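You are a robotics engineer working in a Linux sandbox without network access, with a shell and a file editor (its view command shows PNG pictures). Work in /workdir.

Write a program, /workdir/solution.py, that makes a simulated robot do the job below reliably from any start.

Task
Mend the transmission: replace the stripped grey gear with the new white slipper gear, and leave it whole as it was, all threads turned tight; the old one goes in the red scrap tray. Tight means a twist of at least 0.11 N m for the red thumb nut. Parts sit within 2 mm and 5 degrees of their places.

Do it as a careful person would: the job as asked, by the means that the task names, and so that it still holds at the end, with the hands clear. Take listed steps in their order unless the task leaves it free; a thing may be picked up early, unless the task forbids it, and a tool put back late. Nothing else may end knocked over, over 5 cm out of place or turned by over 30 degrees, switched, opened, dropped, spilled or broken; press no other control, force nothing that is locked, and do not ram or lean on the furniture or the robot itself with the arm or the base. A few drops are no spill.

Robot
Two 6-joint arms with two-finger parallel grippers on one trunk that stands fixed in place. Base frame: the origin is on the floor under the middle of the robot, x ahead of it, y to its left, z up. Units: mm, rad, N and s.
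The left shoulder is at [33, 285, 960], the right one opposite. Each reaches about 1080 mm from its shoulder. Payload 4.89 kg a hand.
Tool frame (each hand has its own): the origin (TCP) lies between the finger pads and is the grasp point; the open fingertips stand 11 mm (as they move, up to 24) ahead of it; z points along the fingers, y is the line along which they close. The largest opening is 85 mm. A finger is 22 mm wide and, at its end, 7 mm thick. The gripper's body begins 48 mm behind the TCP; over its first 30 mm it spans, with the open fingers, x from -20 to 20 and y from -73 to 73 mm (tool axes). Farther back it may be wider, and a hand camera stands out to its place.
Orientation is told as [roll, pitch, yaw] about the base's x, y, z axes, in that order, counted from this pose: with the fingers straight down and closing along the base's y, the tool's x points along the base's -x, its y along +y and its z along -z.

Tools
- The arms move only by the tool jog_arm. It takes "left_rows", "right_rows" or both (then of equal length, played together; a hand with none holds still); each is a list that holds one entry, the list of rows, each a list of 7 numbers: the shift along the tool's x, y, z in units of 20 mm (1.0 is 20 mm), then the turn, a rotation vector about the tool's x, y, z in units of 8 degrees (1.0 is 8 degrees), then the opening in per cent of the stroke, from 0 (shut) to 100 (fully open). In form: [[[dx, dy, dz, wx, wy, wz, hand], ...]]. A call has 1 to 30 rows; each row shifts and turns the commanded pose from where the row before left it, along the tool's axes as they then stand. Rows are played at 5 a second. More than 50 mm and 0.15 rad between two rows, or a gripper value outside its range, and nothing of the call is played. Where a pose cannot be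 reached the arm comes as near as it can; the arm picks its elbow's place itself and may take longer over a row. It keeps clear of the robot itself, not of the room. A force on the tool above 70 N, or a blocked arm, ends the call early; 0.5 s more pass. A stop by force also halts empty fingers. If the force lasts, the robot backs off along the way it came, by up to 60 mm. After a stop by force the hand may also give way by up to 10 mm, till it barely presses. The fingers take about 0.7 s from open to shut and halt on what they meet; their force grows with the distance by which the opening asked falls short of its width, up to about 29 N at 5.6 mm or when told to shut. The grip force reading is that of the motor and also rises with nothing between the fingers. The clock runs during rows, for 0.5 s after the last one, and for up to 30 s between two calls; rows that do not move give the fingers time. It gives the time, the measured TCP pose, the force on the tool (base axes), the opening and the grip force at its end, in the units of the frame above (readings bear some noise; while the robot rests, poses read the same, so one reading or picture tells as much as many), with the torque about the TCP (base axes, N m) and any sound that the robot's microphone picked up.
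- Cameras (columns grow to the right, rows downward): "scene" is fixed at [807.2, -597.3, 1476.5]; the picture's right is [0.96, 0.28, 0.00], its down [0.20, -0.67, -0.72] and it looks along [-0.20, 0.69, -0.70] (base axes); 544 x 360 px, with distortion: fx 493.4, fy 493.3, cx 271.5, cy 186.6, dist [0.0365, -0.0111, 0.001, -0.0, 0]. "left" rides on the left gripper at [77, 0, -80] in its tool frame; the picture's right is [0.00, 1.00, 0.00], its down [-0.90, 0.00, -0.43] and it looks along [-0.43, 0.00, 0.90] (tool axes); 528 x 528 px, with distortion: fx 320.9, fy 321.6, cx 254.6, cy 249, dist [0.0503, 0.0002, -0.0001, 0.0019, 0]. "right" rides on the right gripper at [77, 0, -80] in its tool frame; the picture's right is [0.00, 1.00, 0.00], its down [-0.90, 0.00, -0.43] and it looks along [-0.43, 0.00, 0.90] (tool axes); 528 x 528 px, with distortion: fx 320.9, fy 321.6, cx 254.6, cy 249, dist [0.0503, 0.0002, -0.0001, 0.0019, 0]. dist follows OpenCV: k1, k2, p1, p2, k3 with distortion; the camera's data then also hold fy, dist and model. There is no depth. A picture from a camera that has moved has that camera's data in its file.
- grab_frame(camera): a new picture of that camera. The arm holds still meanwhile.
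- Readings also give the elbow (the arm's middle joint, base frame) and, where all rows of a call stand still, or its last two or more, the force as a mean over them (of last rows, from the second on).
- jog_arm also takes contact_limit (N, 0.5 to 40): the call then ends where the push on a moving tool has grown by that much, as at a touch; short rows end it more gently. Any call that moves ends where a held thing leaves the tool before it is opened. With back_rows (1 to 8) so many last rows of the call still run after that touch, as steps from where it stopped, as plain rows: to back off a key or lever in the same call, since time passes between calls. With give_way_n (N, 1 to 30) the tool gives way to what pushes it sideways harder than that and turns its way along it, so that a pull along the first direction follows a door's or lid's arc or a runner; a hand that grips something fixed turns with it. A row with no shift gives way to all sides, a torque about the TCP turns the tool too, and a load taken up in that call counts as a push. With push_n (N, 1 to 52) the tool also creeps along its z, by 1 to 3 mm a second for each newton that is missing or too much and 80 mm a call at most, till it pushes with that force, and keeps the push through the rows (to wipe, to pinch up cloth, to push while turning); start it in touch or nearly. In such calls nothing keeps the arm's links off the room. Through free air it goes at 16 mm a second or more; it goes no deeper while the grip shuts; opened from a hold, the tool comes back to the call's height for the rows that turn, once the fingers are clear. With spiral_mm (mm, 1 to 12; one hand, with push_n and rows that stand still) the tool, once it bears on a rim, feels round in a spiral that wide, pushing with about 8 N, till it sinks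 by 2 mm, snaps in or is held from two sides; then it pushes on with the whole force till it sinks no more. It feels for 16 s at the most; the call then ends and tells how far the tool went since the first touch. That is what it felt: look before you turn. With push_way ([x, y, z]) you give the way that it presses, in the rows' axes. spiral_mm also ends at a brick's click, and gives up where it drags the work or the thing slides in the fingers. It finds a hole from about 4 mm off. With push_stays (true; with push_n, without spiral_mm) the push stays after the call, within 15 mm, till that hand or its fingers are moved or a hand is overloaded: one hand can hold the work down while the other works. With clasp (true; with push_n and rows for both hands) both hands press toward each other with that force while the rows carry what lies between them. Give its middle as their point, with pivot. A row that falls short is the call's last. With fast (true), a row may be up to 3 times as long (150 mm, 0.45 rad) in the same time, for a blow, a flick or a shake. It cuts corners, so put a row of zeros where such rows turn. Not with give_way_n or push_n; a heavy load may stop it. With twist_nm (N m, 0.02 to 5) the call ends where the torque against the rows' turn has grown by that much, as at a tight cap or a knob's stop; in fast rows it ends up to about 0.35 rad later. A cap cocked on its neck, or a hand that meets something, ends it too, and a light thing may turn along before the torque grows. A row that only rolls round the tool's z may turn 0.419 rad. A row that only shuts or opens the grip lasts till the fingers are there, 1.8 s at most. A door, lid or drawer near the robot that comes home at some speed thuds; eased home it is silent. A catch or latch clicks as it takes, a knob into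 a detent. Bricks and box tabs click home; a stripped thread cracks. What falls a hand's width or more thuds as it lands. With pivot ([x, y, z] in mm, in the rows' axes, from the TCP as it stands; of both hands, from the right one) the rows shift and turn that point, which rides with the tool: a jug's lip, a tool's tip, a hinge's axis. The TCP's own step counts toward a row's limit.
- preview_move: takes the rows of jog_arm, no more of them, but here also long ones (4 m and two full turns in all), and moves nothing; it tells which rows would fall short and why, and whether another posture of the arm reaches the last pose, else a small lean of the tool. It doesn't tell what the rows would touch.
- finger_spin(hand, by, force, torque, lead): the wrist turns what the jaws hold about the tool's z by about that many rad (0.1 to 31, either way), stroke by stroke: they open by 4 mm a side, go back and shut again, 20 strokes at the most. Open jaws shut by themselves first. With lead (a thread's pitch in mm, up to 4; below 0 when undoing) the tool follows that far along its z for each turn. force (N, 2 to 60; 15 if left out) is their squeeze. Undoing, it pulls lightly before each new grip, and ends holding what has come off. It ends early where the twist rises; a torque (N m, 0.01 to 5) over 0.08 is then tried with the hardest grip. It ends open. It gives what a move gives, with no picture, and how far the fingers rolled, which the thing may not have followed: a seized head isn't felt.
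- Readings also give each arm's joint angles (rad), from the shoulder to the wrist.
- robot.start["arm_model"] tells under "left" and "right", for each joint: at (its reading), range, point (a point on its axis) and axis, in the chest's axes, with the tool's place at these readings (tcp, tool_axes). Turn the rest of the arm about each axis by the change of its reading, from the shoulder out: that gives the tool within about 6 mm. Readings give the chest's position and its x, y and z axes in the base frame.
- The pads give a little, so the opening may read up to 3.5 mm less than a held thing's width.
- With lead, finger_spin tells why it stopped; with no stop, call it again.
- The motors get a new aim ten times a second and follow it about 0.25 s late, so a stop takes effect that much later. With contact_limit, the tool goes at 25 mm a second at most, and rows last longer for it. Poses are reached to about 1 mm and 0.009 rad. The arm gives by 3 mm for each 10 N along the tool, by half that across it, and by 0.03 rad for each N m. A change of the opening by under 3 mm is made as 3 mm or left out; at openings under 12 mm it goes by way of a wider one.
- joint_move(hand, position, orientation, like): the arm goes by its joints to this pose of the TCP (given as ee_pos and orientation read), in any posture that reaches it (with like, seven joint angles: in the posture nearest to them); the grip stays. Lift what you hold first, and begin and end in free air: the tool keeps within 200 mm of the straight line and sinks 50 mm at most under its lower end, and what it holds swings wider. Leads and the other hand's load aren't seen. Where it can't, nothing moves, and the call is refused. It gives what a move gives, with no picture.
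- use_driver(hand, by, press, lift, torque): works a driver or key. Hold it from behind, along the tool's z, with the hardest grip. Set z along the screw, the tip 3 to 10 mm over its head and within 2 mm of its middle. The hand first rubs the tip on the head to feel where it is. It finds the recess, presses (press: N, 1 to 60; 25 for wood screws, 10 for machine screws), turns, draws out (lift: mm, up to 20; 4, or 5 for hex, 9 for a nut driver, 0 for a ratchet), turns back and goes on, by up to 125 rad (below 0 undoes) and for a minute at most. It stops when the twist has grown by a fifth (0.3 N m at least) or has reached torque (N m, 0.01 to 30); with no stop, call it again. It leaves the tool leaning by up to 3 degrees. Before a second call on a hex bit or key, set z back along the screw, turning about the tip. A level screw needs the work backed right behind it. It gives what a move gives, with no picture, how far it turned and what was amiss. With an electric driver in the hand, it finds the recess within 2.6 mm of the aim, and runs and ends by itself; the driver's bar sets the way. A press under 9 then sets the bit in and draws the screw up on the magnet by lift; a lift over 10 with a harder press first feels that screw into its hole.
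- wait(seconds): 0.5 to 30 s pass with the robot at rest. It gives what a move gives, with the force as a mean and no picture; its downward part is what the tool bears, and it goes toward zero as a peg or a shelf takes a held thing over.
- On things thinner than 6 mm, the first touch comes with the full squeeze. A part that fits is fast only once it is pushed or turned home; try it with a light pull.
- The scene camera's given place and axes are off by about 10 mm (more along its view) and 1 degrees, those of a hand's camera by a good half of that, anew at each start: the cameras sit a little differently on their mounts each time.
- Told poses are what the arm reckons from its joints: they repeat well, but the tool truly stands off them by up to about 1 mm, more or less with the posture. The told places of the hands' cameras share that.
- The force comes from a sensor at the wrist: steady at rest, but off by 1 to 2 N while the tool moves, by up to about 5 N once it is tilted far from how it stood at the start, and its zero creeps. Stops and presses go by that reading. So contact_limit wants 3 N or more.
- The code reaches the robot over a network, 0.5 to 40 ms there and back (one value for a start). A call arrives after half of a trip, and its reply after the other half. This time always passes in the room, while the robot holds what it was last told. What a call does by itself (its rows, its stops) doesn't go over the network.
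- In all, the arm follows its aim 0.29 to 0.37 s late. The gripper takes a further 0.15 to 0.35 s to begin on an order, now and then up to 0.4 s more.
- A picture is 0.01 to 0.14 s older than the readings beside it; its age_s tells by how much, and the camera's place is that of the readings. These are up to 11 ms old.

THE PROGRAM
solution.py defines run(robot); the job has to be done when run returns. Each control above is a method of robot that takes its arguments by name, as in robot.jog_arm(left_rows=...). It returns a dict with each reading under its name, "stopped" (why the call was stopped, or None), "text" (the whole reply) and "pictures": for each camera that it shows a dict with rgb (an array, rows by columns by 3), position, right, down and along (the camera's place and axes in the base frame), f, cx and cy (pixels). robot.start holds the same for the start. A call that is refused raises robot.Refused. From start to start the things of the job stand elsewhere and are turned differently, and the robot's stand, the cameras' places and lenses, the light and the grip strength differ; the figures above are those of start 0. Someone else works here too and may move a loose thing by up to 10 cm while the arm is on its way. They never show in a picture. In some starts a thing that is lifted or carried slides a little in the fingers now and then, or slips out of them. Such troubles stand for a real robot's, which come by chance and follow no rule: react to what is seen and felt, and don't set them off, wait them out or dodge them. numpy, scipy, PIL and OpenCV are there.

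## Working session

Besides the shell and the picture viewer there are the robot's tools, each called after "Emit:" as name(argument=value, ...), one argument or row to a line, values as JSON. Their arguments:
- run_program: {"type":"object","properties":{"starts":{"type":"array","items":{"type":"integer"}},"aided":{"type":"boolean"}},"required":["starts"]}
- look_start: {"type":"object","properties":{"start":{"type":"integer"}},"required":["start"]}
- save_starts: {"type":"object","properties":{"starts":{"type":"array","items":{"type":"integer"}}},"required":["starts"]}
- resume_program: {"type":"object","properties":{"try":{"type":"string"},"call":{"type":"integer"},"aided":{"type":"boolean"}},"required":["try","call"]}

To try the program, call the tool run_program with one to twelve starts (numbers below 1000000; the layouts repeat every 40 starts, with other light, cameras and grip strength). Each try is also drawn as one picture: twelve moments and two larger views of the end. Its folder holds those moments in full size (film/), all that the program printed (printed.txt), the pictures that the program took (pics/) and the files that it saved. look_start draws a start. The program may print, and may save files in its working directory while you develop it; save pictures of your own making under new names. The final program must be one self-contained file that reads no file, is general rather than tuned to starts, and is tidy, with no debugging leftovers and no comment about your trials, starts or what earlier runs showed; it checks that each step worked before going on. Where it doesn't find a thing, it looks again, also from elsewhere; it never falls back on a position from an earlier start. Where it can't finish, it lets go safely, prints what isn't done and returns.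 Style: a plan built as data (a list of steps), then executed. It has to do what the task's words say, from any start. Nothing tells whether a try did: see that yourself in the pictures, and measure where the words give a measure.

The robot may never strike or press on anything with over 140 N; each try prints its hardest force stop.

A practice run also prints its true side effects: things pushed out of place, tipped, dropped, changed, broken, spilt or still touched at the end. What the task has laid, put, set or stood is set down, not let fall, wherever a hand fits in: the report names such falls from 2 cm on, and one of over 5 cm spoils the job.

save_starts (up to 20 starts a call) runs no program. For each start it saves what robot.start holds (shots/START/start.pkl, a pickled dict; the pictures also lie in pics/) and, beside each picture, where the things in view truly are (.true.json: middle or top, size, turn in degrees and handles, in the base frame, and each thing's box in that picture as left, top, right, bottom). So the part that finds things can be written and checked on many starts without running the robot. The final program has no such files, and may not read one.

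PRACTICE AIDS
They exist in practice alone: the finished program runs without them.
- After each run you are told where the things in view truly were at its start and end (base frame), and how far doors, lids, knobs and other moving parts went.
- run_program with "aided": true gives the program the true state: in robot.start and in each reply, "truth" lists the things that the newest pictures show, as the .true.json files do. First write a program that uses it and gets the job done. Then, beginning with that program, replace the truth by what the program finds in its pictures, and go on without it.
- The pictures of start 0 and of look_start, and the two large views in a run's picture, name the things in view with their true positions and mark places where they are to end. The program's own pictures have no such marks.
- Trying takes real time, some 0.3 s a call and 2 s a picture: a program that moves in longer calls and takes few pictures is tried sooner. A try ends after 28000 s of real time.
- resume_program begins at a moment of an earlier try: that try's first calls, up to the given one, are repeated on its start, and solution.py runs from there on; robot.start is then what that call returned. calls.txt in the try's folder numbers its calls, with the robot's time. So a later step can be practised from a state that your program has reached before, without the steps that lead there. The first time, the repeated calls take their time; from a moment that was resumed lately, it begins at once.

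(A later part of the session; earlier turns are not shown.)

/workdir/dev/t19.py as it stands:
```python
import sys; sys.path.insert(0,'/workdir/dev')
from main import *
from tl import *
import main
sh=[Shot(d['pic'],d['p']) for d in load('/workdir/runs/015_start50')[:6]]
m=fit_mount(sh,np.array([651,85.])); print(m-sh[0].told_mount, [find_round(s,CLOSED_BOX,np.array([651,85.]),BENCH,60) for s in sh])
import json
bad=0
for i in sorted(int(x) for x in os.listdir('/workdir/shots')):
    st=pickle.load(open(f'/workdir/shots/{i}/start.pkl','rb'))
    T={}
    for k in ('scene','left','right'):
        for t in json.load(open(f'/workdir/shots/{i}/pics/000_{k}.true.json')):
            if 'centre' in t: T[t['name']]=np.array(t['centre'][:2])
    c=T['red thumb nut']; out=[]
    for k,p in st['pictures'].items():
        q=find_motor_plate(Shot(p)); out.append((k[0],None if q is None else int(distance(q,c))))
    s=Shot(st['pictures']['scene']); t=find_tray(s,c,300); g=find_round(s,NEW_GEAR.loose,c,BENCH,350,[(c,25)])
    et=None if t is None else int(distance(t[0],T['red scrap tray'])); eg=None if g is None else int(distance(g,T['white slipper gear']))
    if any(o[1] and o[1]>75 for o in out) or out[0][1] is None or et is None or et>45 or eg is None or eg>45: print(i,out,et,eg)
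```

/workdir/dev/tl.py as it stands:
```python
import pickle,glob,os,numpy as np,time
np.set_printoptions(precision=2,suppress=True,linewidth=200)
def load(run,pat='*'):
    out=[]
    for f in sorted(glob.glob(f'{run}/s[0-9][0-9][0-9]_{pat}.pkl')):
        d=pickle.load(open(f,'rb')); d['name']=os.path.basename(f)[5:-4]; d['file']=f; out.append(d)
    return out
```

```bash
cd /workdir; sed -i "s/c=T\['red thumb nut'\]/c=first_found(*(T.get(n) for n in ('red thumb nut','clear gear cover','stripped grey gear')))/" dev/t19.py; sed -i "s/^    c=first_found\(.*\); out=\[\]/    c=first_found\1; out=[]\n    if c is None or 'red scrap tray' not in T or 'white slipper gear' not in T: print(i,'no truth',list(T)[:4],find_motor_plate(Shot(st['pictures']['scene']))); continue/" dev/t19.py; python3 dev/t19.py
```

```text
[1.66 6.75 3.51 0.01 0.   0.01] [array([649.89,  84.29]), array([648.3 ,  84.59]), array([649.83,  83.45]), array([648.16,  84.53]), array([651.16,  88.51]), array([649.13,  84.74])]
0 no truth [] [751.78 -10.29]
1 no truth [] [802.88  69.65]
2 no truth [] [684.1    4.73]
3 no truth [] [707.   -21.66]
4 no truth [] [713.77  28.28]
5 no truth [] [704.69 -49.95]
6 no truth [] [664.99 -62.58]
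7 no truth [] [683.81 -36.6 ]
8 no truth [] [821.68  95.39]
9 no truth [] [679.18 -66.01]
10 no truth [] [667.28  44.56]
11 no truth [] [741.36  13.99]
12 no truth [] [707.   -50.67]
13 no truth [] [758.65  74.11]
14 no truth [] [805.3   63.41]
15 no truth [] [756.66  50.59]
16 no truth [] [738.21   5.54]
17 no truth [] [807.38  31.73]
18 no truth [] [696.72  41.3 ]
19 no truth [] [796.41  27.05]
20 no truth [] [820.93 -30.73]
21 no truth [] [661.95  16.35]
22 no truth [] [723.8    7.99]
23 no truth [] [714.71  32.2 ]
24 no truth [] [737.01  -6.05]
25 no truth [] [712.34 -55.72]
26 no truth [] [642.36  36.19]
27 no truth [] [694.9   89.77]
28 no truth [] [727.25  16.27]
29 no truth [] [787.86  84.1 ]
30 no truth [] [710.69 -55.04]
31 no truth [] [797.04  78.38]
32 no truth [] [743.09  70.51]
33 no truth [] [648.68  40.73]
34 no truth [] [746.34  64.26]
35 no truth [] [731.25  17.65]
36 no truth [] [713.63 -36.91]
37 no truth [] [700.99  53.1 ]
38 no truth [] [719.4   13.29]
39 no truth [] [737.88  -5.76]
50 no truth [] [707.06  48.25]
101 no truth [] [662.64   1.83]
102 no truth [] [746.63  -9.89]
103 no truth [] [702.9   34.14]
104 no truth [] [687.2   35.12]
105 no truth [] [724.32 -61.12]
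106 no truth [] [628.87  29.3 ]
107 no truth [] [671.64 146.87]
108 no truth [] [718.66  19.32]
109 no truth [] [788.78  68.27]
110 no truth [] [706.61 -50.92]
111 no truth [] [793.07  68.67]
112 no truth [] [736.77  67.42]
113 no truth [] [639.49  51.94]
114 no truth [] [759.47  67.74]
115 no truth [] [754.9  -10.53]
116 no truth [] [723.94 -28.39]
117 no truth [] [719.88  26.33]
118 no truth [] [737.36  -6.88]
119 no truth [] [747.17 -40.31]
120 no truth [] [736.45   5.26]
121 no truth [] [834.74  69.08]
122 no truth [] [677.44 -19.37]
123 no truth [] [698.13 -36.32]
124 no truth [] [747.46  -2.99]
125 no truth [] [702.84 -42.09]
126 no truth [] [670.71 -70.2 ]
127 no truth [] [738.62 -44.49]
128 no truth [] [820.06  41.98]
129 no truth [] [687.25 -24.  ]
130 no truth [] [665.95  88.88]
131 no truth [] [752.25  24.37]
132 no truth [] [714.62 -48.32]
133 no truth [] [683.46 103.92]
134 no truth [] [844.56  55.61]
135 no truth [] [736.03  68.69]
136 no truth [] [728.35  -3.28]
137 no truth [] [802.31  93.78]
138 no truth [] [687.43  59.82]
139 no truth [] [785.24  26.53]
140 no truth [] [809.71  36.76]
141 no truth [] [665.12 -21.84]
142 no truth [] [741.6   20.69]
143 no truth [] [724.49  37.8 ]
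144 no truth [] [736.27   7.56]
145 no truth [] [679.59 -20.27]
146 no truth [] [633.09  62.68]
147 no truth [] [700.19 115.81]
148 no truth [] [702.61  20.75]
149 no truth [] [808.06  83.86]
150 no truth [] [703.86 -42.78]
151 no truth [] [820.62  22.78]
152 no truth [] [735.46  62.96]
153 no truth [] [640.46  22.68]
154 no truth [] [739.76  78.84]
155 no truth [] [752.34 -24.31]
156 no truth [] [707.06 -48.34]
157 no truth [] [706.53  20.47]
158 no truth [] [724.58 -22.28]
159 no truth [] [748.08  -7.47]
```

Emit:
run_program(
  starts=[50,121,32,25,125,156,119,37,101,144,124,103],
  aided=true,
)

```text
start 50: the program ran to its end; ended at 460 s after 280 calls; force stops 0; side effects: none; picture: runs/019_start50/film.png
truly, at the start (base frame, mm): white slipper gear middle [627.0, -81.0, 754.0], turned 159.0 degrees; silver pressure plate middle [651.0, 85.0, 807.0], turned -45.0 degrees; green slipper spring middle [651.0, 85.0, 818.0], turned -45.0 degrees; red thumb nut middle [651.0, 85.0, 829.0], turned -45.0 degrees; clear gear cover middle [651.0, 85.0, 815.0], turned -45.0 degrees; stripped grey gear middle [651.0, 85.0, 798.0], turned -45.0 degrees; red scrap tray top [481.0, 141.0, 754.0], turned -45.0 degrees; sponge middle [771.0, 403.0, 765.0]; charge current dial middle [885.0, 274.0, 806.0], turned to 0.0 degrees (shut -60.0, open 60.0); red scrap tray middle [481.0, 141.0, 761.0], turned -45.0 degrees; charger start key middle [916.0, 242.0, 800.0], slid to -0.0 (shut 0.0, open 2.0)
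truly, at the end (base frame, mm): white slipper gear middle [650.0, 85.0, 798.0], turned 159.0 degrees; silver pressure plate middle [650.0, 85.0, 807.0], turned -46.0 degrees; green slipper spring middle [651.0, 85.0, 818.0], turned -73.0 degrees; red thumb nut middle [651.0, 85.0, 829.0], turned 38.0 degrees; clear gear cover middle [651.0, 85.0, 815.0], turned -45.0 degrees; stripped grey gear middle [482.0, 142.0, 758.0], turned 0.0 degrees; red scrap tray top [481.0, 141.0, 754.0], turned -45.0 degrees; green pack plug middle [818.0, 83.0, 753.0], turned 49.0 degrees; red scrap tray middle [481.0, 141.0, 761.0], turned -45.0 degrees; green pack lead middle [855.0, 42.0, 753.0]; gold pack plug middle [857.0, 122.0, 753.0], turned 49.0 degrees; gold pack lead middle [894.0, 81.0, 753.0]; charge current dial middle [885.0, 274.0, 806.0], turned to 0.0 degrees (shut -60.0, open 60.0); charger start key middle [916.0, 242.0, 800.0], slid to -0.0 (shut 0.0, open 2.0); green label pack middle [923.0, -25.0, 758.0], turned -45.0 degrees; gold label pack middle [962.0, 14.0, 758.0], turned -45.0 degrees
truly, parts that move: charge current dial turns from -60 (shut) to 60 (open) degrees: 0 at the start, 0 to 0 on the way, 0 at the end; charger start key slides from 0 (shut) to 2 (open) mm: -0 at the start, -0 to -0 on the way, -0 at the end; load test key slides from 0 (shut) to 2 (open) mm: -0 at the start, -0 to -0 on the way, -0 at the end
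The transmission is mended.

start 121: the program ran to its end; ended at 618 s after 441 calls; force stops 0; side effects: none; picture: runs/019_start121/film.png
truly, at the start (base frame, mm): white slipper gear middle [867.0, -147.0, 754.0], turned -29.0 degrees; silver pressure plate middle [792.0, 85.0, 807.0], turned -45.0 degrees; green slipper spring middle [792.0, 85.0, 818.0], turned -45.0 degrees; red thumb nut middle [792.0, 85.0, 829.0], turned -45.0 degrees; clear gear cover middle [792.0, 85.0, 815.0], turned -45.0 degrees; stripped grey gear middle [792.0, 85.0, 798.0], turned -45.0 degrees; red scrap tray top [888.0, 113.0, 757.0], turned -131.0 degrees; sponge middle [912.0, 403.0, 765.0]
truly, at the end (base frame, mm): white slipper gear middle [792.0, 85.0, 798.0], turned -29.0 degrees; silver pressure plate middle [792.0, 85.0, 807.0], turned -45.0 degrees; green slipper spring middle [792.0, 84.0, 818.0], turned -99.0 degrees; red thumb nut middle [742.0, 124.0, 761.0], turned 43.0 degrees; clear gear cover middle [684.0, 22.0, 775.0], turned -45.0 degrees; stripped grey gear middle [892.0, 115.0, 761.0], turned -85.0 degrees; red scrap tray top [888.0, 113.0, 757.0], turned -131.0 degrees; red scrap tray middle [889.0, 114.0, 764.0], turned -131.0 degrees; green pack plug middle [960.0, 83.0, 753.0], turned 49.0 degrees; gold pack plug middle [998.0, 122.0, 753.0], turned 49.0 degrees; green pack lead middle [997.0, 42.0, 753.0]; gold pack lead middle [1036.0, 81.0, 753.0]; green label pack middle [1064.0, -25.0, 758.0], turned -45.0 degrees
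truly, parts that move: charge current dial turns from -60 (shut) to 60 (open) degrees: 0 at the start, 0 to 0 on the way, 0 at the end; charger start key slides from 0 (shut) to 2 (open) mm: -0 at the start, -0 to -0 on the way, -0 at the end; load test key slides from 0 (shut) to 2 (open) mm: -0 at the start, -0 to -0 on the way, -0 at the end
Setback: the spring slipped out
Setback: the thumb nut slipped out
Setback: the thumb nut does not stay where it is seen
Setback: the thumb nut does not stay where it is seen
Setback: the thumb nut does not stay where it is seen
Setback: the thumb nut does not stay where it is seen
Not done: screw the thumb nut on tight; snap the cover back on

start 32: the program ran to its end; ended at 380 s after 275 calls; force stops 0; side effects: none; picture: runs/019_start32/film.png
truly, at the start (base frame, mm): white slipper gear middle [867.0, -130.0, 754.0], turned 139.0 degrees; silver pressure plate middle [721.0, 85.0, 807.0], turned -45.0 degrees; green slipper spring middle [721.0, 85.0, 818.0], turned -45.0 degrees; red thumb nut middle [721.0, 85.0, 829.0], turned -45.0 degrees; clear gear cover middle [721.0, 85.0, 815.0], turned -45.0 degrees; stripped grey gear middle [721.0, 85.0, 798.0], turned -45.0 degrees; red scrap tray top [638.0, 35.0, 757.0], turned 36.0 degrees; red scrap tray middle [638.0, 34.0, 764.0], turned 36.0 degrees; sponge middle [841.0, 403.0, 765.0]; charge current dial middle [955.0, 274.0, 806.0], turned to 0.0 degrees (shut -60.0, open 60.0)
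truly, at the end (base frame, mm): white slipper gear middle [867.0, -130.0, 754.0], turned 139.0 degrees; silver pressure plate middle [678.0, 222.0, 755.0], turned -45.0 degrees; green slipper spring middle [738.0, -30.0, 756.0], turned -80.0 degrees; red thumb nut middle [632.0, 156.0, 755.0], turned -62.0 degrees; clear gear cover middle [776.0, 198.0, 775.0], turned -45.0 degrees; stripped grey gear middle [642.0, 35.0, 761.0], turned -100.0 degrees; red scrap tray top [638.0, 35.0, 757.0], turned 36.0 degrees
truly, parts that move: charge current dial turns from -60 (shut) to 60 (open) degrees: 0 at the start, 0 to 0 on the way, 0 at the end; charger start key slides from 0 (shut) to 2 (open) mm: -0 at the start, -0 to -0 on the way, -0 at the end; load test key slides from 0 (shut) to 2 (open) mm: -0 at the start, -0 to -0 on the way, -0 at the end
Setback: the white gear is not to be seen
Setback: the white gear is not to be seen
Setback: the white gear is not to be seen
Setback: the white gear is not to be seen
Setback: the white gear is not to be seen
Not done: fit the white gear; put back the pressure plate; put back the spring; screw the thumb nut on tight; snap the cover back on

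start 25: the program ran to its end; ended at 515 s after 309 calls; force stops 0; side effects: none; picture: runs/019_start25/film.png
truly, at the start (base frame, mm): white slipper gear middle [739.0, -195.0, 754.0], turned -15.0 degrees; silver pressure plate middle [686.0, -21.0, 807.0], turned -45.0 degrees; green slipper spring middle [686.0, -21.0, 818.0], turned -45.0 degrees; red thumb nut middle [686.0, -21.0, 829.0], turned -45.0 degrees; clear gear cover middle [686.0, -21.0, 815.0], turned -45.0 degrees; stripped grey gear middle [686.0, -21.0, 798.0], turned -45.0 degrees; red scrap tray top [516.0, 36.0, 754.0], turned -45.0 degrees; sponge middle [806.0, 297.0, 765.0]; red scrap tray middle [516.0, 36.0, 761.0], turned -45.0 degrees; charge current dial middle [920.0, 168.0, 806.0], turned to 0.0 degrees (shut -60.0, open 60.0); charger start key middle [952.0, 136.0, 800.0], slid to -0.0 (shut 0.0, open 2.0); pack charger middle [965.0, 159.0, 776.0], turned -45.0 degrees; green pack plug middle [854.0, -22.0, 753.0], turned 49.0 degrees; gold pack plug middle [892.0, 17.0, 753.0], turned 49.0 degrees
truly, at the end (base frame, mm): white slipper gear middle [686.0, -21.0, 798.0], turned -16.0 degrees; silver pressure plate middle [686.0, -21.0, 807.0], turned -47.0 degrees; green slipper spring middle [686.0, -21.0, 818.0], turned -50.0 degrees; red thumb nut middle [686.0, -21.0, 829.0], turned 36.0 degrees; clear gear cover middle [686.0, -21.0, 815.0], turned -45.0 degrees; stripped grey gear middle [518.0, 35.0, 758.0], turned 1.0 degrees; red scrap tray top [516.0, 36.0, 754.0], turned -45.0 degrees; green pack plug middle [854.0, -22.0, 753.0], turned 49.0 degrees; red scrap tray middle [516.0, 36.0, 761.0], turned -45.0 degrees; green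 pack lead middle [891.0, -64.0, 753.0]; gold pack plug middle [892.0, 17.0, 753.0], turned 49.0 degrees; gold pack lead middle [930.0, -25.0, 753.0]; charge current dial middle [920.0, 168.0, 806.0], turned to 0.0 degrees (shut -60.0, open 60.0); charger start key middle [952.0, 136.0, 800.0], slid to -0.0 (shut 0.0, open 2.0); green label pack middle [958.0, -130.0, 758.0], turned -45.0 degrees; gold label pack middle [997.0, -92.0, 758.0], turned -45.0 degrees
truly, parts that move: charge current dial turns from -60 (shut) to 60 (open) degrees: 0 at the start, 0 to 0 on the way, 0 at the end; charger start key slides from 0 (shut) to 2 (open) mm: -0 at the start, -0 to -0 on the way, -0 at the end; load test key slides from 0 (shut) to 2 (open) mm: -0 at the start, -0 to -0 on the way, -0 at the end
Setback: the thumb nut slipped out
Setback: the thumb nut sits askew in the fingers
The transmission is mended.

start 125: the program ran to its end; ended at 465 s after 284 calls; force stops 0; side effects: none; picture: runs/019_start125/film.png
truly, at the start (base frame, mm): white slipper gear middle [742.0, -118.0, 754.0], turned -151.0 degrees; silver pressure plate middle [686.0, -21.0, 807.0], turned -45.0 degrees; green slipper spring middle [686.0, -21.0, 818.0], turned -45.0 degrees; red thumb nut middle [686.0, -21.0, 829.0], turned -45.0 degrees; clear gear cover middle [686.0, -21.0, 815.0], turned -45.0 degrees; stripped grey gear middle [686.0, -21.0, 798.0], turned -45.0 degrees; red scrap tray top [665.0, -175.0, 754.0], turned -46.0 degrees; red scrap tray middle [665.0, -175.0, 761.0], turned -46.0 degrees; sponge middle [806.0, 297.0, 765.0]
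truly, at the end (base frame, mm): white slipper gear middle [686.0, -21.0, 798.0], turned 140.0 degrees; silver pressure plate middle [686.0, -21.0, 807.0], turned -46.0 degrees; green slipper spring middle [686.0, -21.0, 818.0], turned -48.0 degrees; red thumb nut middle [686.0, -21.0, 829.0], turned 41.0 degrees; clear gear cover middle [686.0, -21.0, 815.0], turned -45.0 degrees; stripped grey gear middle [668.0, -174.0, 758.0], turned -1.0 degrees; red scrap tray top [665.0, -175.0, 754.0], turned -46.0 degrees; red scrap tray middle [665.0, -175.0, 761.0], turned -46.0 degrees; green pack plug middle [854.0, -22.0, 753.0], turned 49.0 degrees; green pack lead middle [891.0, -64.0, 753.0]; gold pack plug middle [892.0, 17.0, 753.0], turned 49.0 degrees; gold pack lead middle [930.0, -25.0, 753.0]; charge current dial middle [920.0, 168.0, 806.0], turned to 0.0 degrees (shut -60.0, open 60.0); charger start key middle [952.0, 136.0, 800.0], slid to -0.0 (shut 0.0, open 2.0); green label pack middle [958.0, -130.0, 758.0], turned -45.0 degrees; gold label pack middle [997.0, -92.0, 758.0], turned -45.0 degrees
truly, parts that move: charge current dial turns from -60 (shut) to 60 (open) degrees: 0 at the start, 0 to 0 on the way, 0 at the end; charger start key slides from 0 (shut) to 2 (open) mm: -0 at the start, -0 to -0 on the way, -0 at the end; load test key slides from 0 (shut) to 2 (open) mm: -0 at the start, -0 to -0 on the way, -0 at the end
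The transmission is mended.

start 156: the program ran to its end; ended at 490 s after 291 calls; force stops 0; side effects: none; picture: runs/019_start156/film.png
truly, at the start (base frame, mm): white slipper gear middle [819.0, -111.0, 754.0], turned 51.0 degrees; silver pressure plate middle [686.0, -21.0, 807.0], turned -45.0 degrees; green slipper spring middle [686.0, -21.0, 818.0], turned -45.0 degrees; red thumb nut middle [686.0, -21.0, 829.0], turned -45.0 degrees; clear gear cover middle [686.0, -21.0, 815.0], turned -45.0 degrees; stripped grey gear middle [686.0, -21.0, 798.0], turned -45.0 degrees; red scrap tray top [682.0, -196.0, 754.0], turned 152.0 degrees; red scrap tray middle [682.0, -196.0, 761.0], turned 152.0 degrees; sponge middle [806.0, 297.0, 765.0]
truly, at the end (base frame, mm): white slipper gear middle [686.0, -21.0, 798.0], turned 50.0 degrees; silver pressure plate middle [686.0, -21.0, 807.0], turned -32.0 degrees; green slipper spring middle [686.0, -21.0, 818.0], turned -62.0 degrees; red thumb nut middle [686.0, -21.0, 829.0], turned 38.0 degrees; clear gear cover middle [686.0, -21.0, 815.0], turned -45.0 degrees; stripped grey gear middle [685.0, -195.0, 758.0], turned -34.0 degrees; red scrap tray top [682.0, -196.0, 754.0], turned 152.0 degrees; green pack plug middle [854.0, -22.0, 753.0], turned 49.0 degrees; red scrap tray middle [682.0, -196.0, 761.0], turned 152.0 degrees; green pack lead middle [891.0, -64.0, 753.0]; gold pack plug middle [892.0, 17.0, 753.0], turned 49.0 degrees; gold pack lead middle [930.0, -25.0, 753.0]; charge current dial middle [920.0, 168.0, 806.0], turned to 0.0 degrees (shut -60.0, open 60.0); charger start key middle [952.0, 136.0, 800.0], slid to -0.0 (shut 0.0, open 2.0); green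 label pack middle [958.0, -130.0, 758.0], turned -45.0 degrees; gold label pack middle [997.0, -92.0, 758.0], turned -45.0 degrees
truly, parts that move: charge current dial turns from -60 (shut) to 60 (open) degrees: 0 at the start, 0 to 0 on the way, 0 at the end; charger start key slides from 0 (shut) to 2 (open) mm: -0 at the start, -0 to -0 on the way, -0 at the end; load test key slides from 0 (shut) to 2 (open) mm: -0 at the start, -0 to -0 on the way, -0 at the end
Setback: the pressure plate slipped out
Setback: the grey gear slipped out
The transmission is mended.

start 119: the program ran to its end; ended at 467 s after 287 calls; force stops 0; side effects: none; picture: runs/019_start119/film.png
truly, at the start (base frame, mm): white slipper gear middle [750.0, -98.0, 754.0], turned -29.0 degrees; silver pressure plate middle [721.0, 14.0, 807.0], turned -45.0 degrees; green slipper spring middle [721.0, 14.0, 818.0], turned -45.0 degrees; red thumb nut middle [721.0, 14.0, 829.0], turned -45.0 degrees; clear gear cover middle [721.0, 14.0, 815.0], turned -45.0 degrees; stripped grey gear middle [721.0, 14.0, 798.0], turned -45.0 degrees; red scrap tray top [552.0, 71.0, 754.0], turned -45.0 degrees; red scrap tray middle [552.0, 71.0, 761.0], turned -45.0 degrees; sponge middle [841.0, 332.0, 765.0]
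truly, at the end (base frame, mm): white slipper gear middle [721.0, 14.0, 798.0], turned -86.0 degrees; silver pressure plate middle [721.0, 14.0, 807.0], turned -47.0 degrees; green slipper spring middle [721.0, 14.0, 818.0], turned -48.0 degrees; red thumb nut middle [721.0, 14.0, 829.0], turned 45.0 degrees; clear gear cover middle [721.0, 14.0, 815.0], turned -45.0 degrees; stripped grey gear middle [555.0, 72.0, 758.0], turned 1.0 degrees; red scrap tray top [551.0, 71.0, 754.0], turned -45.0 degrees; green pack plug middle [889.0, 13.0, 753.0], turned 49.0 degrees; red scrap tray middle [551.0, 71.0, 761.0], turned -45.0 degrees; green pack lead middle [926.0, -29.0, 753.0]; gold pack plug middle [928.0, 52.0, 753.0], turned 49.0 degrees; gold pack lead middle [965.0, 10.0, 753.0]; charge current dial middle [955.0, 203.0, 806.0], turned to 0.0 degrees (shut -60.0, open 60.0); charger start key middle [987.0, 171.0, 800.0], slid to -0.0 (shut 0.0, open 2.0); green label pack middle [993.0, -95.0, 758.0], turned -45.0 degrees; gold label pack middle [1032.0, -57.0, 758.0], turned -45.0 degrees
truly, parts that move: charge current dial turns from -60 (shut) to 60 (open) degrees: 0 at the start, 0 to 0 on the way, 0 at the end; charger start key slides from 0 (shut) to 2 (open) mm: -0 at the start, -0 to -0 on the way, -0 at the end; load test key slides from 0 (shut) to 2 (open) mm: -0 at the start, -0 to -0 on the way, -0 at the end
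The transmission is mended.

start 37: the program ran to its end; ended at 202 s after 115 calls; force stops 0; side effects: none; picture: runs/019_start37/film.png
truly, at the start (base frame, mm): white slipper gear middle [746.0, -143.0, 754.0], turned 36.0 degrees; silver pressure plate middle [686.0, 49.0, 807.0], turned -45.0 degrees; green slipper spring middle [686.0, 49.0, 818.0], turned -45.0 degrees; red thumb nut middle [686.0, 49.0, 829.0], turned -45.0 degrees; clear gear cover middle [686.0, 49.0, 815.0], turned -45.0 degrees; stripped grey gear middle [686.0, 49.0, 798.0], turned -45.0 degrees; red scrap tray top [516.0, 106.0, 754.0], turned -45.0 degrees; red scrap tray middle [516.0, 106.0, 761.0], turned -45.0 degrees; sponge middle [806.0, 368.0, 765.0]
truly, at the end (base frame, mm): white slipper gear middle [746.0, -143.0, 754.0], turned 36.0 degrees; silver pressure plate middle [750.0, -46.0, 755.0], turned -56.0 degrees; green slipper spring middle [650.0, 160.0, 756.0], turned -68.0 degrees; red thumb nut middle [669.0, -64.0, 755.0], turned -21.0 degrees; clear gear cover middle [770.0, 136.0, 775.0], turned -45.0 degrees; stripped grey gear middle [593.0, -25.0, 754.0], turned -47.0 degrees; red scrap tray top [516.0, 106.0, 754.0], turned -45.0 degrees; green pack plug middle [854.0, 48.0, 753.0], turned 49.0 degrees; red scrap tray middle [516.0, 106.0, 761.0], turned -45.0 degrees; green pack lead middle [891.0, 7.0, 753.0]; gold pack plug middle [892.0, 87.0, 753.0], turned 49.0 degrees; gold pack lead middle [930.0, 45.0, 753.0]; charge current dial middle [920.0, 238.0, 806.0], turned to 0.0 degrees (shut -60.0, open 60.0); green label pack middle [958.0, -60.0, 758.0], turned -45.0 degrees; gold label pack middle [997.0, -21.0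, 758.0], turned -45.0 degrees; pack charger middle [965.0, 230.0, 776.0], turned -45.0 degrees
truly, parts that move: charge current dial turns from -60 (shut) to 60 (open) degrees: 0 at the start, 0 to 0 on the way, 0 at the end; charger start key slides from 0 (shut) to 2 (open) mm: -0 at the start, -0 to -0 on the way, -0 at the end; load test key slides from 0 (shut) to 2 (open) mm: -0 at the start, -0 to -0 on the way, -0 at the end
Setback: something is in the way under the pressure plate
CRASH

start 101: the program ran to its end; ended at 457 s after 276 calls; force stops 0; side effects: none; picture: runs/019_start101/film.png
truly, at the start (base frame, mm): white slipper gear middle [709.0, -140.0, 754.0], turned 44.0 degrees; silver pressure plate middle [651.0, 14.0, 807.0], turned -45.0 degrees; green slipper spring middle [651.0, 14.0, 818.0], turned -45.0 degrees; red thumb nut middle [651.0, 14.0, 829.0], turned -45.0 degrees; clear gear cover middle [651.0, 14.0, 815.0], turned -45.0 degrees; stripped grey gear middle [651.0, 14.0, 798.0], turned -45.0 degrees; red scrap tray top [481.0, 71.0, 754.0], turned -45.0 degrees; red scrap tray middle [481.0, 71.0, 761.0], turned -45.0 degrees; sponge middle [771.0, 332.0, 765.0]; charge current dial middle [885.0, 203.0, 806.0], turned to 0.0 degrees (shut -60.0, open 60.0); charger start key middle [916.0, 171.0, 800.0], slid to -0.0 (shut 0.0, open 2.0)
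truly, at the end (base frame, mm): white slipper gear middle [650.0, 14.0, 798.0], turned 43.0 degrees; silver pressure plate middle [650.0, 14.0, 807.0], turned -47.0 degrees; green slipper spring middle [650.0, 14.0, 818.0], turned -48.0 degrees; red thumb nut middle [651.0, 14.0, 829.0], turned 52.0 degrees; clear gear cover middle [651.0, 14.0, 815.0], turned -45.0 degrees; stripped grey gear middle [483.0, 70.0, 758.0], turned 0.0 degrees; red scrap tray top [481.0, 71.0, 754.0], turned -45.0 degrees; green pack plug middle [818.0, 13.0, 753.0], turned 49.0 degrees; red scrap tray middle [481.0, 71.0, 761.0], turned -45.0 degrees; green pack lead middle [855.0, -29.0, 753.0]; gold pack plug middle [857.0, 52.0, 753.0], turned 49.0 degrees; gold pack lead middle [894.0, 10.0, 753.0]; charge current dial middle [885.0, 203.0, 806.0], turned to 0.0 degrees (shut -60.0, open 60.0); charger start key middle [916.0, 171.0, 800.0], slid to -0.0 (shut 0.0, open 2.0); green label pack middle [923.0, -95.0, 758.0], turned -45.0 degrees; gold label pack middle [962.0, -57.0, 758.0], turned -45.0 degrees
truly, parts that move: charge current dial turns from -60 (shut) to 60 (open) degrees: 0 at the start, 0 to 0 on the way, 0 at the end; charger start key slides from 0 (shut) to 2 (open) mm: -0 at the start, -0 to -0 on the way, -0 at the end; load test key slides from 0 (shut) to 2 (open) mm: -0 at the start, -0 to -0 on the way, -0 at the end
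The transmission is mended.

start 144: the program ran to its end; ended at 472 s after 274 calls; force stops 0; side effects: none; picture: runs/019_start144/film.png
truly, at the start (base frame, mm): white slipper gear middle [745.0, -129.0, 754.0], turned 101.0 degrees; silver pressure plate middle [721.0, 14.0, 807.0], turned -45.0 degrees; green slipper spring middle [721.0, 14.0, 818.0], turned -45.0 degrees; red thumb nut middle [721.0, 14.0, 829.0], turned -45.0 degrees; clear gear cover middle [721.0, 14.0, 815.0], turned -45.0 degrees; stripped grey gear middle [721.0, 14.0, 798.0], turned -45.0 degrees; red scrap tray top [552.0, 71.0, 754.0], turned -45.0 degrees; red scrap tray middle [552.0, 71.0, 761.0], turned -45.0 degrees; sponge middle [841.0, 332.0, 765.0]
truly, at the end (base frame, mm): white slipper gear middle [722.0, 14.0, 798.0], turned 100.0 degrees; silver pressure plate middle [721.0, 14.0, 807.0], turned -47.0 degrees; green slipper spring middle [721.0, 14.0, 818.0], turned -48.0 degrees; red thumb nut middle [721.0, 14.0, 829.0], turned 51.0 degrees; clear gear cover middle [721.0, 14.0, 815.0], turned -45.0 degrees; stripped grey gear middle [554.0, 71.0, 758.0], turned 0.0 degrees; red scrap tray top [552.0, 71.0, 754.0], turned -45.0 degrees; green pack plug middle [889.0, 13.0, 753.0], turned 49.0 degrees; red scrap tray middle [552.0, 71.0, 761.0], turned -45.0 degrees; green pack lead middle [926.0, -29.0, 753.0]; gold pack plug middle [928.0, 52.0, 753.0], turned 49.0 degrees; gold pack lead middle [965.0, 10.0, 753.0]; charge current dial middle [955.0, 203.0, 806.0], turned to 0.0 degrees (shut -60.0, open 60.0); charger start key middle [987.0, 171.0, 800.0], slid to -0.0 (shut 0.0, open 2.0); green label pack middle [993.0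, -95.0, 758.0], turned -45.0 degrees; gold label pack middle [1032.0, -57.0, 758.0], turned -45.0 degrees
truly, parts that move: charge current dial turns from -60 (shut) to 60 (open) degrees: 0 at the start, 0 to 0 on the way, 0 at the end; charger start key slides from 0 (shut) to 2 (open) mm: -0 at the start, -0 to -0 on the way, -0 at the end; load test key slides from 0 (shut) to 2 (open) mm: -0 at the start, -0 to -0 on the way, -0 at the end
The transmission is mended.

start 124: the program ran to its end; ended at 461 s after 264 calls; force stops 0; side effects: none; picture: runs/019_start124/film.png
truly, at the start (base frame, mm): white slipper gear middle [761.0, -115.0, 754.0], turned -92.0 degrees; silver pressure plate middle [721.0, 14.0, 807.0], turned -45.0 degrees; green slipper spring middle [721.0, 14.0, 818.0], turned -45.0 degrees; red thumb nut middle [721.0, 14.0, 829.0], turned -45.0 degrees; clear gear cover middle [721.0, 14.0, 815.0], turned -45.0 degrees; stripped grey gear middle [721.0, 14.0, 798.0], turned -45.0 degrees; red scrap tray top [552.0, 71.0, 754.0], turned -45.0 degrees; red scrap tray middle [552.0, 71.0, 761.0], turned -45.0 degrees; sponge middle [841.0, 332.0, 765.0]
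truly, at the end (base frame, mm): white slipper gear middle [722.0, 14.0, 798.0], turned -115.0 degrees; silver pressure plate middle [721.0, 15.0, 807.0], turned -46.0 degrees; green slipper spring middle [722.0, 14.0, 818.0], turned -47.0 degrees; red thumb nut middle [721.0, 14.0, 829.0], turned 45.0 degrees; clear gear cover middle [721.0, 14.0, 815.0], turned -45.0 degrees; stripped grey gear middle [554.0, 70.0, 758.0], turned 1.0 degrees; red scrap tray top [552.0, 71.0, 754.0], turned -45.0 degrees; green pack plug middle [889.0, 13.0, 753.0], turned 49.0 degrees; red scrap tray middle [552.0, 71.0, 761.0], turned -45.0 degrees; green pack lead middle [926.0, -29.0, 753.0]; gold pack plug middle [928.0, 52.0, 753.0], turned 49.0 degrees; gold pack lead middle [965.0, 10.0, 753.0]; charge current dial middle [955.0, 203.0, 806.0], turned to 0.0 degrees (shut -60.0, open 60.0); charger start key middle [987.0, 171.0, 800.0], slid to -0.0 (shut 0.0, open 2.0); green label pack middle [993.0, -95.0, 758.0], turned -45.0 degrees; gold label pack middle [1032.0, -57.0, 758.0], turned -45.0 degrees
truly, parts that move: charge current dial turns from -60 (shut) to 60 (open) degrees: 0 at the start, 0 to 0 on the way, 0 at the end; charger start key slides from 0 (shut) to 2 (open) mm: -0 at the start, -0 to -0 on the way, -0 at the end; load test key slides from 0 (shut) to 2 (open) mm: -0 at the start, -0 to -0 on the way, -0 at the end
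The transmission is mended.

start 103: the program ran to its end; ended at 470 s after 283 calls; force stops 0; side effects: none; picture: runs/019_start103/film.png
truly, at the start (base frame, mm): white slipper gear middle [728.0, -59.0, 754.0], turned 44.0 degrees; silver pressure plate middle [686.0, 49.0, 807.0], turned -45.0 degrees; green slipper spring middle [686.0, 49.0, 818.0], turned -45.0 degrees; red thumb nut middle [686.0, 49.0, 829.0], turned -45.0 degrees; clear gear cover middle [686.0, 49.0, 815.0], turned -45.0 degrees; stripped grey gear middle [686.0, 49.0, 798.0], turned -45.0 degrees; red scrap tray top [516.0, 106.0, 754.0], turned -45.0 degrees; sponge middle [806.0, 368.0, 765.0]; charge current dial middle [920.0, 238.0, 806.0], turned to 0.0 degrees (shut -60.0, open 60.0); red scrap tray middle [516.0, 106.0, 761.0], turned -45.0 degrees; pack charger middle [965.0, 230.0, 776.0], turned -45.0 degrees
truly, at the end (base frame, mm): white slipper gear middle [686.0, 49.0, 798.0], turned 66.0 degrees; silver pressure plate middle [686.0, 49.0, 807.0], turned -71.0 degrees; green slipper spring middle [686.0, 49.0, 818.0], turned -85.0 degrees; red thumb nut middle [686.0, 49.0, 829.0], turned 64.0 degrees; clear gear cover middle [686.0, 49.0, 815.0], turned -45.0 degrees; stripped grey gear middle [518.0, 106.0, 758.0], turned 0.0 degrees; red scrap tray top [516.0, 106.0, 754.0], turned -45.0 degrees; green pack plug middle [854.0, 48.0, 753.0], turned 49.0 degrees; red scrap tray middle [516.0, 106.0, 761.0], turned -45.0 degrees; green pack lead middle [891.0, 7.0, 753.0]; gold pack plug middle [892.0, 87.0, 753.0], turned 49.0 degrees; gold pack lead middle [930.0, 45.0, 753.0]; green label pack middle [958.0, -60.0, 758.0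], turned -45.0 degrees; gold label pack middle [997.0, -21.0, 758.0], turned -45.0 degrees; pack charger middle [965.0, 230.0, 776.0], turned -45.0 degrees
truly, parts that move: charge current dial turns from -60 (shut) to 60 (open) degrees: 0 at the start, 0 to 0 on the way, 0 at the end; load test key slides from 0 (shut) to 2 (open) mm: -0 at the start, -0 to -0 on the way, -0 at the end; charger start key slides from 0 (shut) to 2 (open) mm: -0 at the start, -0 to -0 on the way, -0 at the end
Setback: the pressure plate slipped out
The transmission is mended.
```

```bash
cd /workdir; for s in 121 25 156 103 37; do echo == $s; grep -n -B2 -A14 "SETBACK" runs/019_start$s/log.txt | grep "SETBACK\|TRUE\|left the tool\|TOUCH" | cut -c1-170 | head -14; done; grep -A14 CRASH runs/019_start37/log.txt | tail -8
```

```text
== 121
256-[319.8 #190] l fit>pick_up>lift [806.6 197.9 862.2] yaw 0.60 gap 0.0 sq 21.5 f [-0.1  0.1 -0.2] tw 0.01 stopped in row 11 (left hand): the held thing left the tool; t
258:[321.1 #191] SETBACK the spring slipped out
301-[368.2 #225] l screw_on>start_thread [793.   83.6 868.2] yaw -0.00 gap 0.0 sq 21.9 f [0.4 0.1 0.5] tw 0.0 heard: thud stopped in row 3 (left hand): the held thing lef
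303:[369.6 #226] SETBACK the thumb nut slipped out
307-[374.0 #230]       TRUE nut [742.0, 124.0, 761.0] yaw 43.0 tilt 90
409:[448.3 #301] SETBACK the thumb nut does not stay where it is seen
482:[507.4 #353] SETBACK the thumb nut does not stay where it is seen
541:[560.5 #395] SETBACK the thumb nut does not stay where it is seen
600:[613.2 #437] SETBACK the thumb nut does not stay where it is seen
== 25
92-[134.5 #68] r take_off>park>set_down [634.4  82.3 804.9] yaw -0.40 gap 0.0 sq 29.0 f [ 0.3 -0.1  0.6] tw 0.01 stopped in row 3 (right hand): the held thing left the to
94:[135.8 #69] SETBACK the thumb nut slipped out
98-[140.8 #73]       TRUE nut [636.0, 83.0, 755.0] yaw -129.0 tilt 0
277:[327.8 #206] SETBACK the thumb nut sits askew in the fingers
282-[336.3 #211] r recover>park>set_down [644.2  86.3 775.2] yaw -0.39 gap 20.4 sq 40.8 f [0.1 0.  1.1] tw 0.01 stopped in row 10 (right hand): TOUCH
285-[340.3 #214]       TRUE nut [643.0, 87.0, 755.0] yaw -128.0 tilt 0
== 156
129-[176.7 #96] r take_off>park [734.1  83.3 870.5] yaw 0.20 gap 0.0 sq 27.9 f [-0.2  0.1  0.5] tw 0.01 stopped in row 3 (right hand): the held thing left the tool; the c
131:[178.0 #97] SETBACK the pressure plate slipped out
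135-[182.2 #101]       TRUE plate [735.0, 84.0, 755.0] yaw -19.0 tilt 0
150-[197.4 #110] r scrap [ 685.  -181.2  862.8] yaw 1.00 gap 10.5 sq 2.2 f [0.  0.5 0.3] tw -0.03 stopped in row 9 (right hand): the held thing left the tool; the command
152:[198.7 #111] SETBACK the grey gear slipped out
156-[203.7 #115]       TRUE old [728.0, -110.0, 754.0] yaw -5.0 tilt 180
== 103
130-[177.1 #102] l take_off>park>set_down [794.3  90.1 806.6] yaw 1.20 gap 0.0 sq 28.9 f [-0.3  0.7  0.7] tw 0.01 stopped in row 3 (left hand): the held thing left the to
132:[178.4 #103] SETBACK the pressure plate slipped out
137-[184.7 #108]       TRUE plate [793.0, 89.0, 755.0] yaw -3.0 tilt 0
== 37
130-[183.2 #102] l take_off>park>set_down [594.9 -21.8 787.2] yaw 0.00 gap 16.1 sq 34.8 f [0.2 0.1 1.5] tw -0.02 stopped in row 7 (left hand): TOUCH
131:[183.2 #102] SETBACK something is in the way under the pressure plate
135-[191.6 #106] l recover>park>set_down [751.4 -45.6 779.5] yaw -0.20 gap 16.1 sq 34.7 f [-0.2  0.3  1.6] tw -0.01 stopped in row 10 (left hand): TOUCH
138-[195.4 #109]       TRUE plate [750.0, -46.0, 755.0] yaw -56.0 tilt 0
139-[195.4 #109]       TRUE old [593.0, -25.0, 754.0] yaw -47.0 tilt 0
                    between=lambda: succeeds(robot, 3, job.recover)):
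                    ^^^^^^^^^^^^^^^^^^^^^^^^^^^^^^^^^^^^^^^^^^^^^^^^
  File "solution.py", line 955, in succeeds
    action(*arguments)
    ~~~~~~^^^^^^^^^^^^
  File "solution.py", line 837, in scrap
    self.pick_up(part)
    ~~~~~~~~~~~~^^^^^^
```

```bash
cd /workdir; grep -n -A60 "SETBACK the thumb nut slipped" runs/019_start121/log.txt | grep -v "regrip" | cut -c1-150 | head -48; ls runs/019_start121/*.pkl | sed -n '44,50p'
```

```text
303:[369.6 #226] SETBACK the thumb nut slipped out
304-[371.1 #227] l recover [792.9  83.6 868.1] yaw -0.00 gap 12.0 sq 0.0 f [0.2 0.3 0.2] tw 0.0 
305-[372.0 #228] l recover>rise [792.8  84.  880.7] yaw -0.00 gap 12.0 sq 0.1 f [0.3 0.3 0.6] tw 0.0 
306-[374.0 #229] l screw_on>is_back_on>inspect_shaft>hover [793.1  84.7 870.2] yaw -0.00 gap 85.2 sq 0.0 f [0.3 0.2 0.2] tw 0.0 
307-[374.0 #230]       TRUE nut [742.0, 124.0, 761.0] yaw 43.0 tilt 90
308-[374.0 #230]   pic 45 screw_on>is_back_on>inspect_shaft>hover>look
309-[374.0 #230]       find thumb nut.fitted None score 0.26/0.45 span 4
310-[374.0 #230]       find spring.fitted [792.5  84.2] score 0.73/0.50 span 4
311-[375.4 #231] l screw_on>pick_up>hover [792.8  83.5 880.6] yaw -0.00 gap 85.2 sq 0.0 f [ 0.5  0.4 -0.3] tw 0.0 
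312-[375.4 #232]   pic 46 screw_on>pick_up>hover>look
313-[375.4 #232]       find thumb nut.loose None score 0.59/0.70 span 140
314-[376.8 #233] l screw_on>pick_up>seek>wide_looks>hover [792.8  83.5 880.6] yaw -0.00 gap 85.2 sq 0.1 f [ 0.3  0.5 -0.3] tw 0.0 
315-[376.8 #234]   pic 47 screw_on>pick_up>seek>wide_looks>hover>look
316-[376.8 #234]       find thumb nut.loose None score 0.68/0.70 span 200
317-[378.5 #235] l screw_on>pick_up>seek>wide_looks>hover [792.9  83.5 880.6] yaw 1.60 gap 85.2 sq 0.1 f [ 0.4 -0.1  0.3] tw 0.0 
318-[379.8 #236] l screw_on>pick_up>seek>wide_looks>hover [792.8  83.4 880.5] yaw 1.60 gap 85.2 sq 0.1 f [-0.1 -0.1  0.3] tw 0.0 
319-[379.8 #237]   pic 48 screw_on>pick_up>seek>wide_looks>hover>look
320-[379.8 #237]       find thumb nut.loose None score 0.62/0.70 span 200
321-[381.5 #238] l screw_on>pick_up>seek>wide_looks>hover [792.9  83.4 970.8] yaw 1.60 gap 85.2 sq 0.0 f [ 0.7 -0.1  0.6] tw -0.01 
322-[381.5 #239]   pic 49 screw_on>pick_up>seek>wide_looks>hover>look
323-[381.5 #239]       find thumb nut.loose None score 0.68/0.70 span 200
324-[383.9 #240] l screw_on>pick_up>seek>wide_looks>hover [792.9  83.6 970.8] yaw -1.60 gap 85.2 sq 0.1 f [ 0.2  0.3 -0.2] tw 0.01 
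325-[385.2 #241] l screw_on>pick_up>seek>wide_looks>hover [792.9  83.6 970.7] yaw -1.60 gap 85.2 sq 0.1 f [0.2 0.2 0. ] tw -0.01 
326-[385.2 #242]   pic 50 screw_on>pick_up>seek>wide_looks>hover>look
327-[385.2 #242]       find thumb nut.loose [741.9 120.5] score 0.78/0.70 span 200
328-[388.1 #243] l screw_on>pick_up>hover [742.  121.  880.4] yaw -0.80 gap 85.2 sq 0.1 f [0.2 0.4 0.2] tw 0.0 
329-[388.1 #244]   pic 51 screw_on>pick_up>hover>look
330-[388.1 #244]       find thumb nut.loose None score 0.67/0.70 span 140
331-[389.2 #245] l screw_on>pick_up>seek>wide_looks>hover [742.  120.9 880.4] yaw -0.00 gap 85.2 sq 0.0 f [ 0.3 -0.1  0.6] tw 0.01 
332-[390.6 #246] l screw_on>pick_up>seek>wide_looks>hover [742.  120.9 880.4] yaw -0.00 gap 85.2 sq 0.0 f [-0.1 -0.2  0.7] tw 0.01 
333-[390.6 #247]   pic 52 screw_on>pick_up>seek>wide_looks>hover>look
334-[390.6 #247]       find thumb nut.loose None score 0.69/0.70 span 200
335-[392.2 #248] l screw_on>pick_up>seek>wide_looks>hover [742.  120.9 880.4] yaw 1.60 gap 85.2 sq 0.0 f [-0.1  0.3  0.4] tw 0.01 
336-[393.5 #249] l screw_on>pick_up>seek>wide_looks>hover [742.  120.8 880.5] yaw 1.60 gap 85.2 sq 0.0 f [0.5 0.3 0.2] tw 0.01 
337-[393.5 #250]   pic 53 screw_on>pick_up>seek>wide_looks>hover>look
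338-[393.5 #250]       find thumb nut.loose None score 0.56/0.70 span 200
339-[395.1 #251] l screw_on>pick_up>seek>wide_looks>hover [742.4 120.7 970.4] yaw 1.60 gap 85.2 sq 0.1 f [ 0.3  0.1 -0.2] tw 0.01 
340-[395.1 #252]   pic 54 screw_on>pick_up>seek>wide_looks>hover>look
341-[395.1 #252]       find thumb nut.loose None score 0.67/0.70 span 200
342-[397.6 #253] l screw_on>pick_up>seek>wide_looks>hover [742.4 120.6 970.3] yaw -1.60 gap 85.2 sq 0.1 f [ 0.3  0.3 -0.1] tw 0.0 
343-[398.9 #254] l screw_on>pick_up>seek>wide_looks>hover [742.4 120.6 970.3] yaw -1.60 gap 85.2 sq 0.2 f [ 0.2  0.  -0.1] tw 0.0 
344-[398.9 #255]   pic 55 screw_on>pick_up>seek>wide_looks>hover>look
345-[398.9 #255]       find thumb nut.loose [743.  120.4] score 0.76/0.70 span 200
346-[400.3 #256] l screw_on>pick_up>hover [742.3 120.5 970.3] yaw -0.60 gap 85.2 sq 0.0 f [ 0.8 -0.1  0. ] tw 0.0 
347-[401.8 #257] l screw_on>pick_up>hover [742.9 121.3 879.7] yaw -0.60 gap 85.2 sq 0.0 f [-0.1  0.2  0.9] tw 0.01 
348-[401.8 #258]   pic 56 screw_on>pick_up>hover>look
349-[401.8 #258]       find thumb nut.loose None score 0.68/0.70 span 140
350-[403.0 #259] l screw_on>pick_up>seek>wide_looks>hover [742.9 121.1 880.1] yaw 0.00 gap 85.2 sq 0.0 f [0.1 0.3 0.4] tw 0.01 
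runs/019_start121/s044_screw_on-pick_up-look.pkl
runs/019_start121/s045_screw_on-is_back_on-inspect_shaft-hover-look.pkl
runs/019_start121/s046_screw_on-pick_up-hover-look.pkl
runs/019_start121/s047_screw_on-pick_up-seek-wide_looks-hover-look.pkl
runs/019_start121/s048_screw_on-pick_up-seek-wide_looks-hover-look.pkl
runs/019_start121/s049_screw_on-pick_up-seek-wide_looks-hover-look.pkl
runs/019_start121/s050_screw_on-pick_up-seek-wide_looks-hover-look.pkl
```

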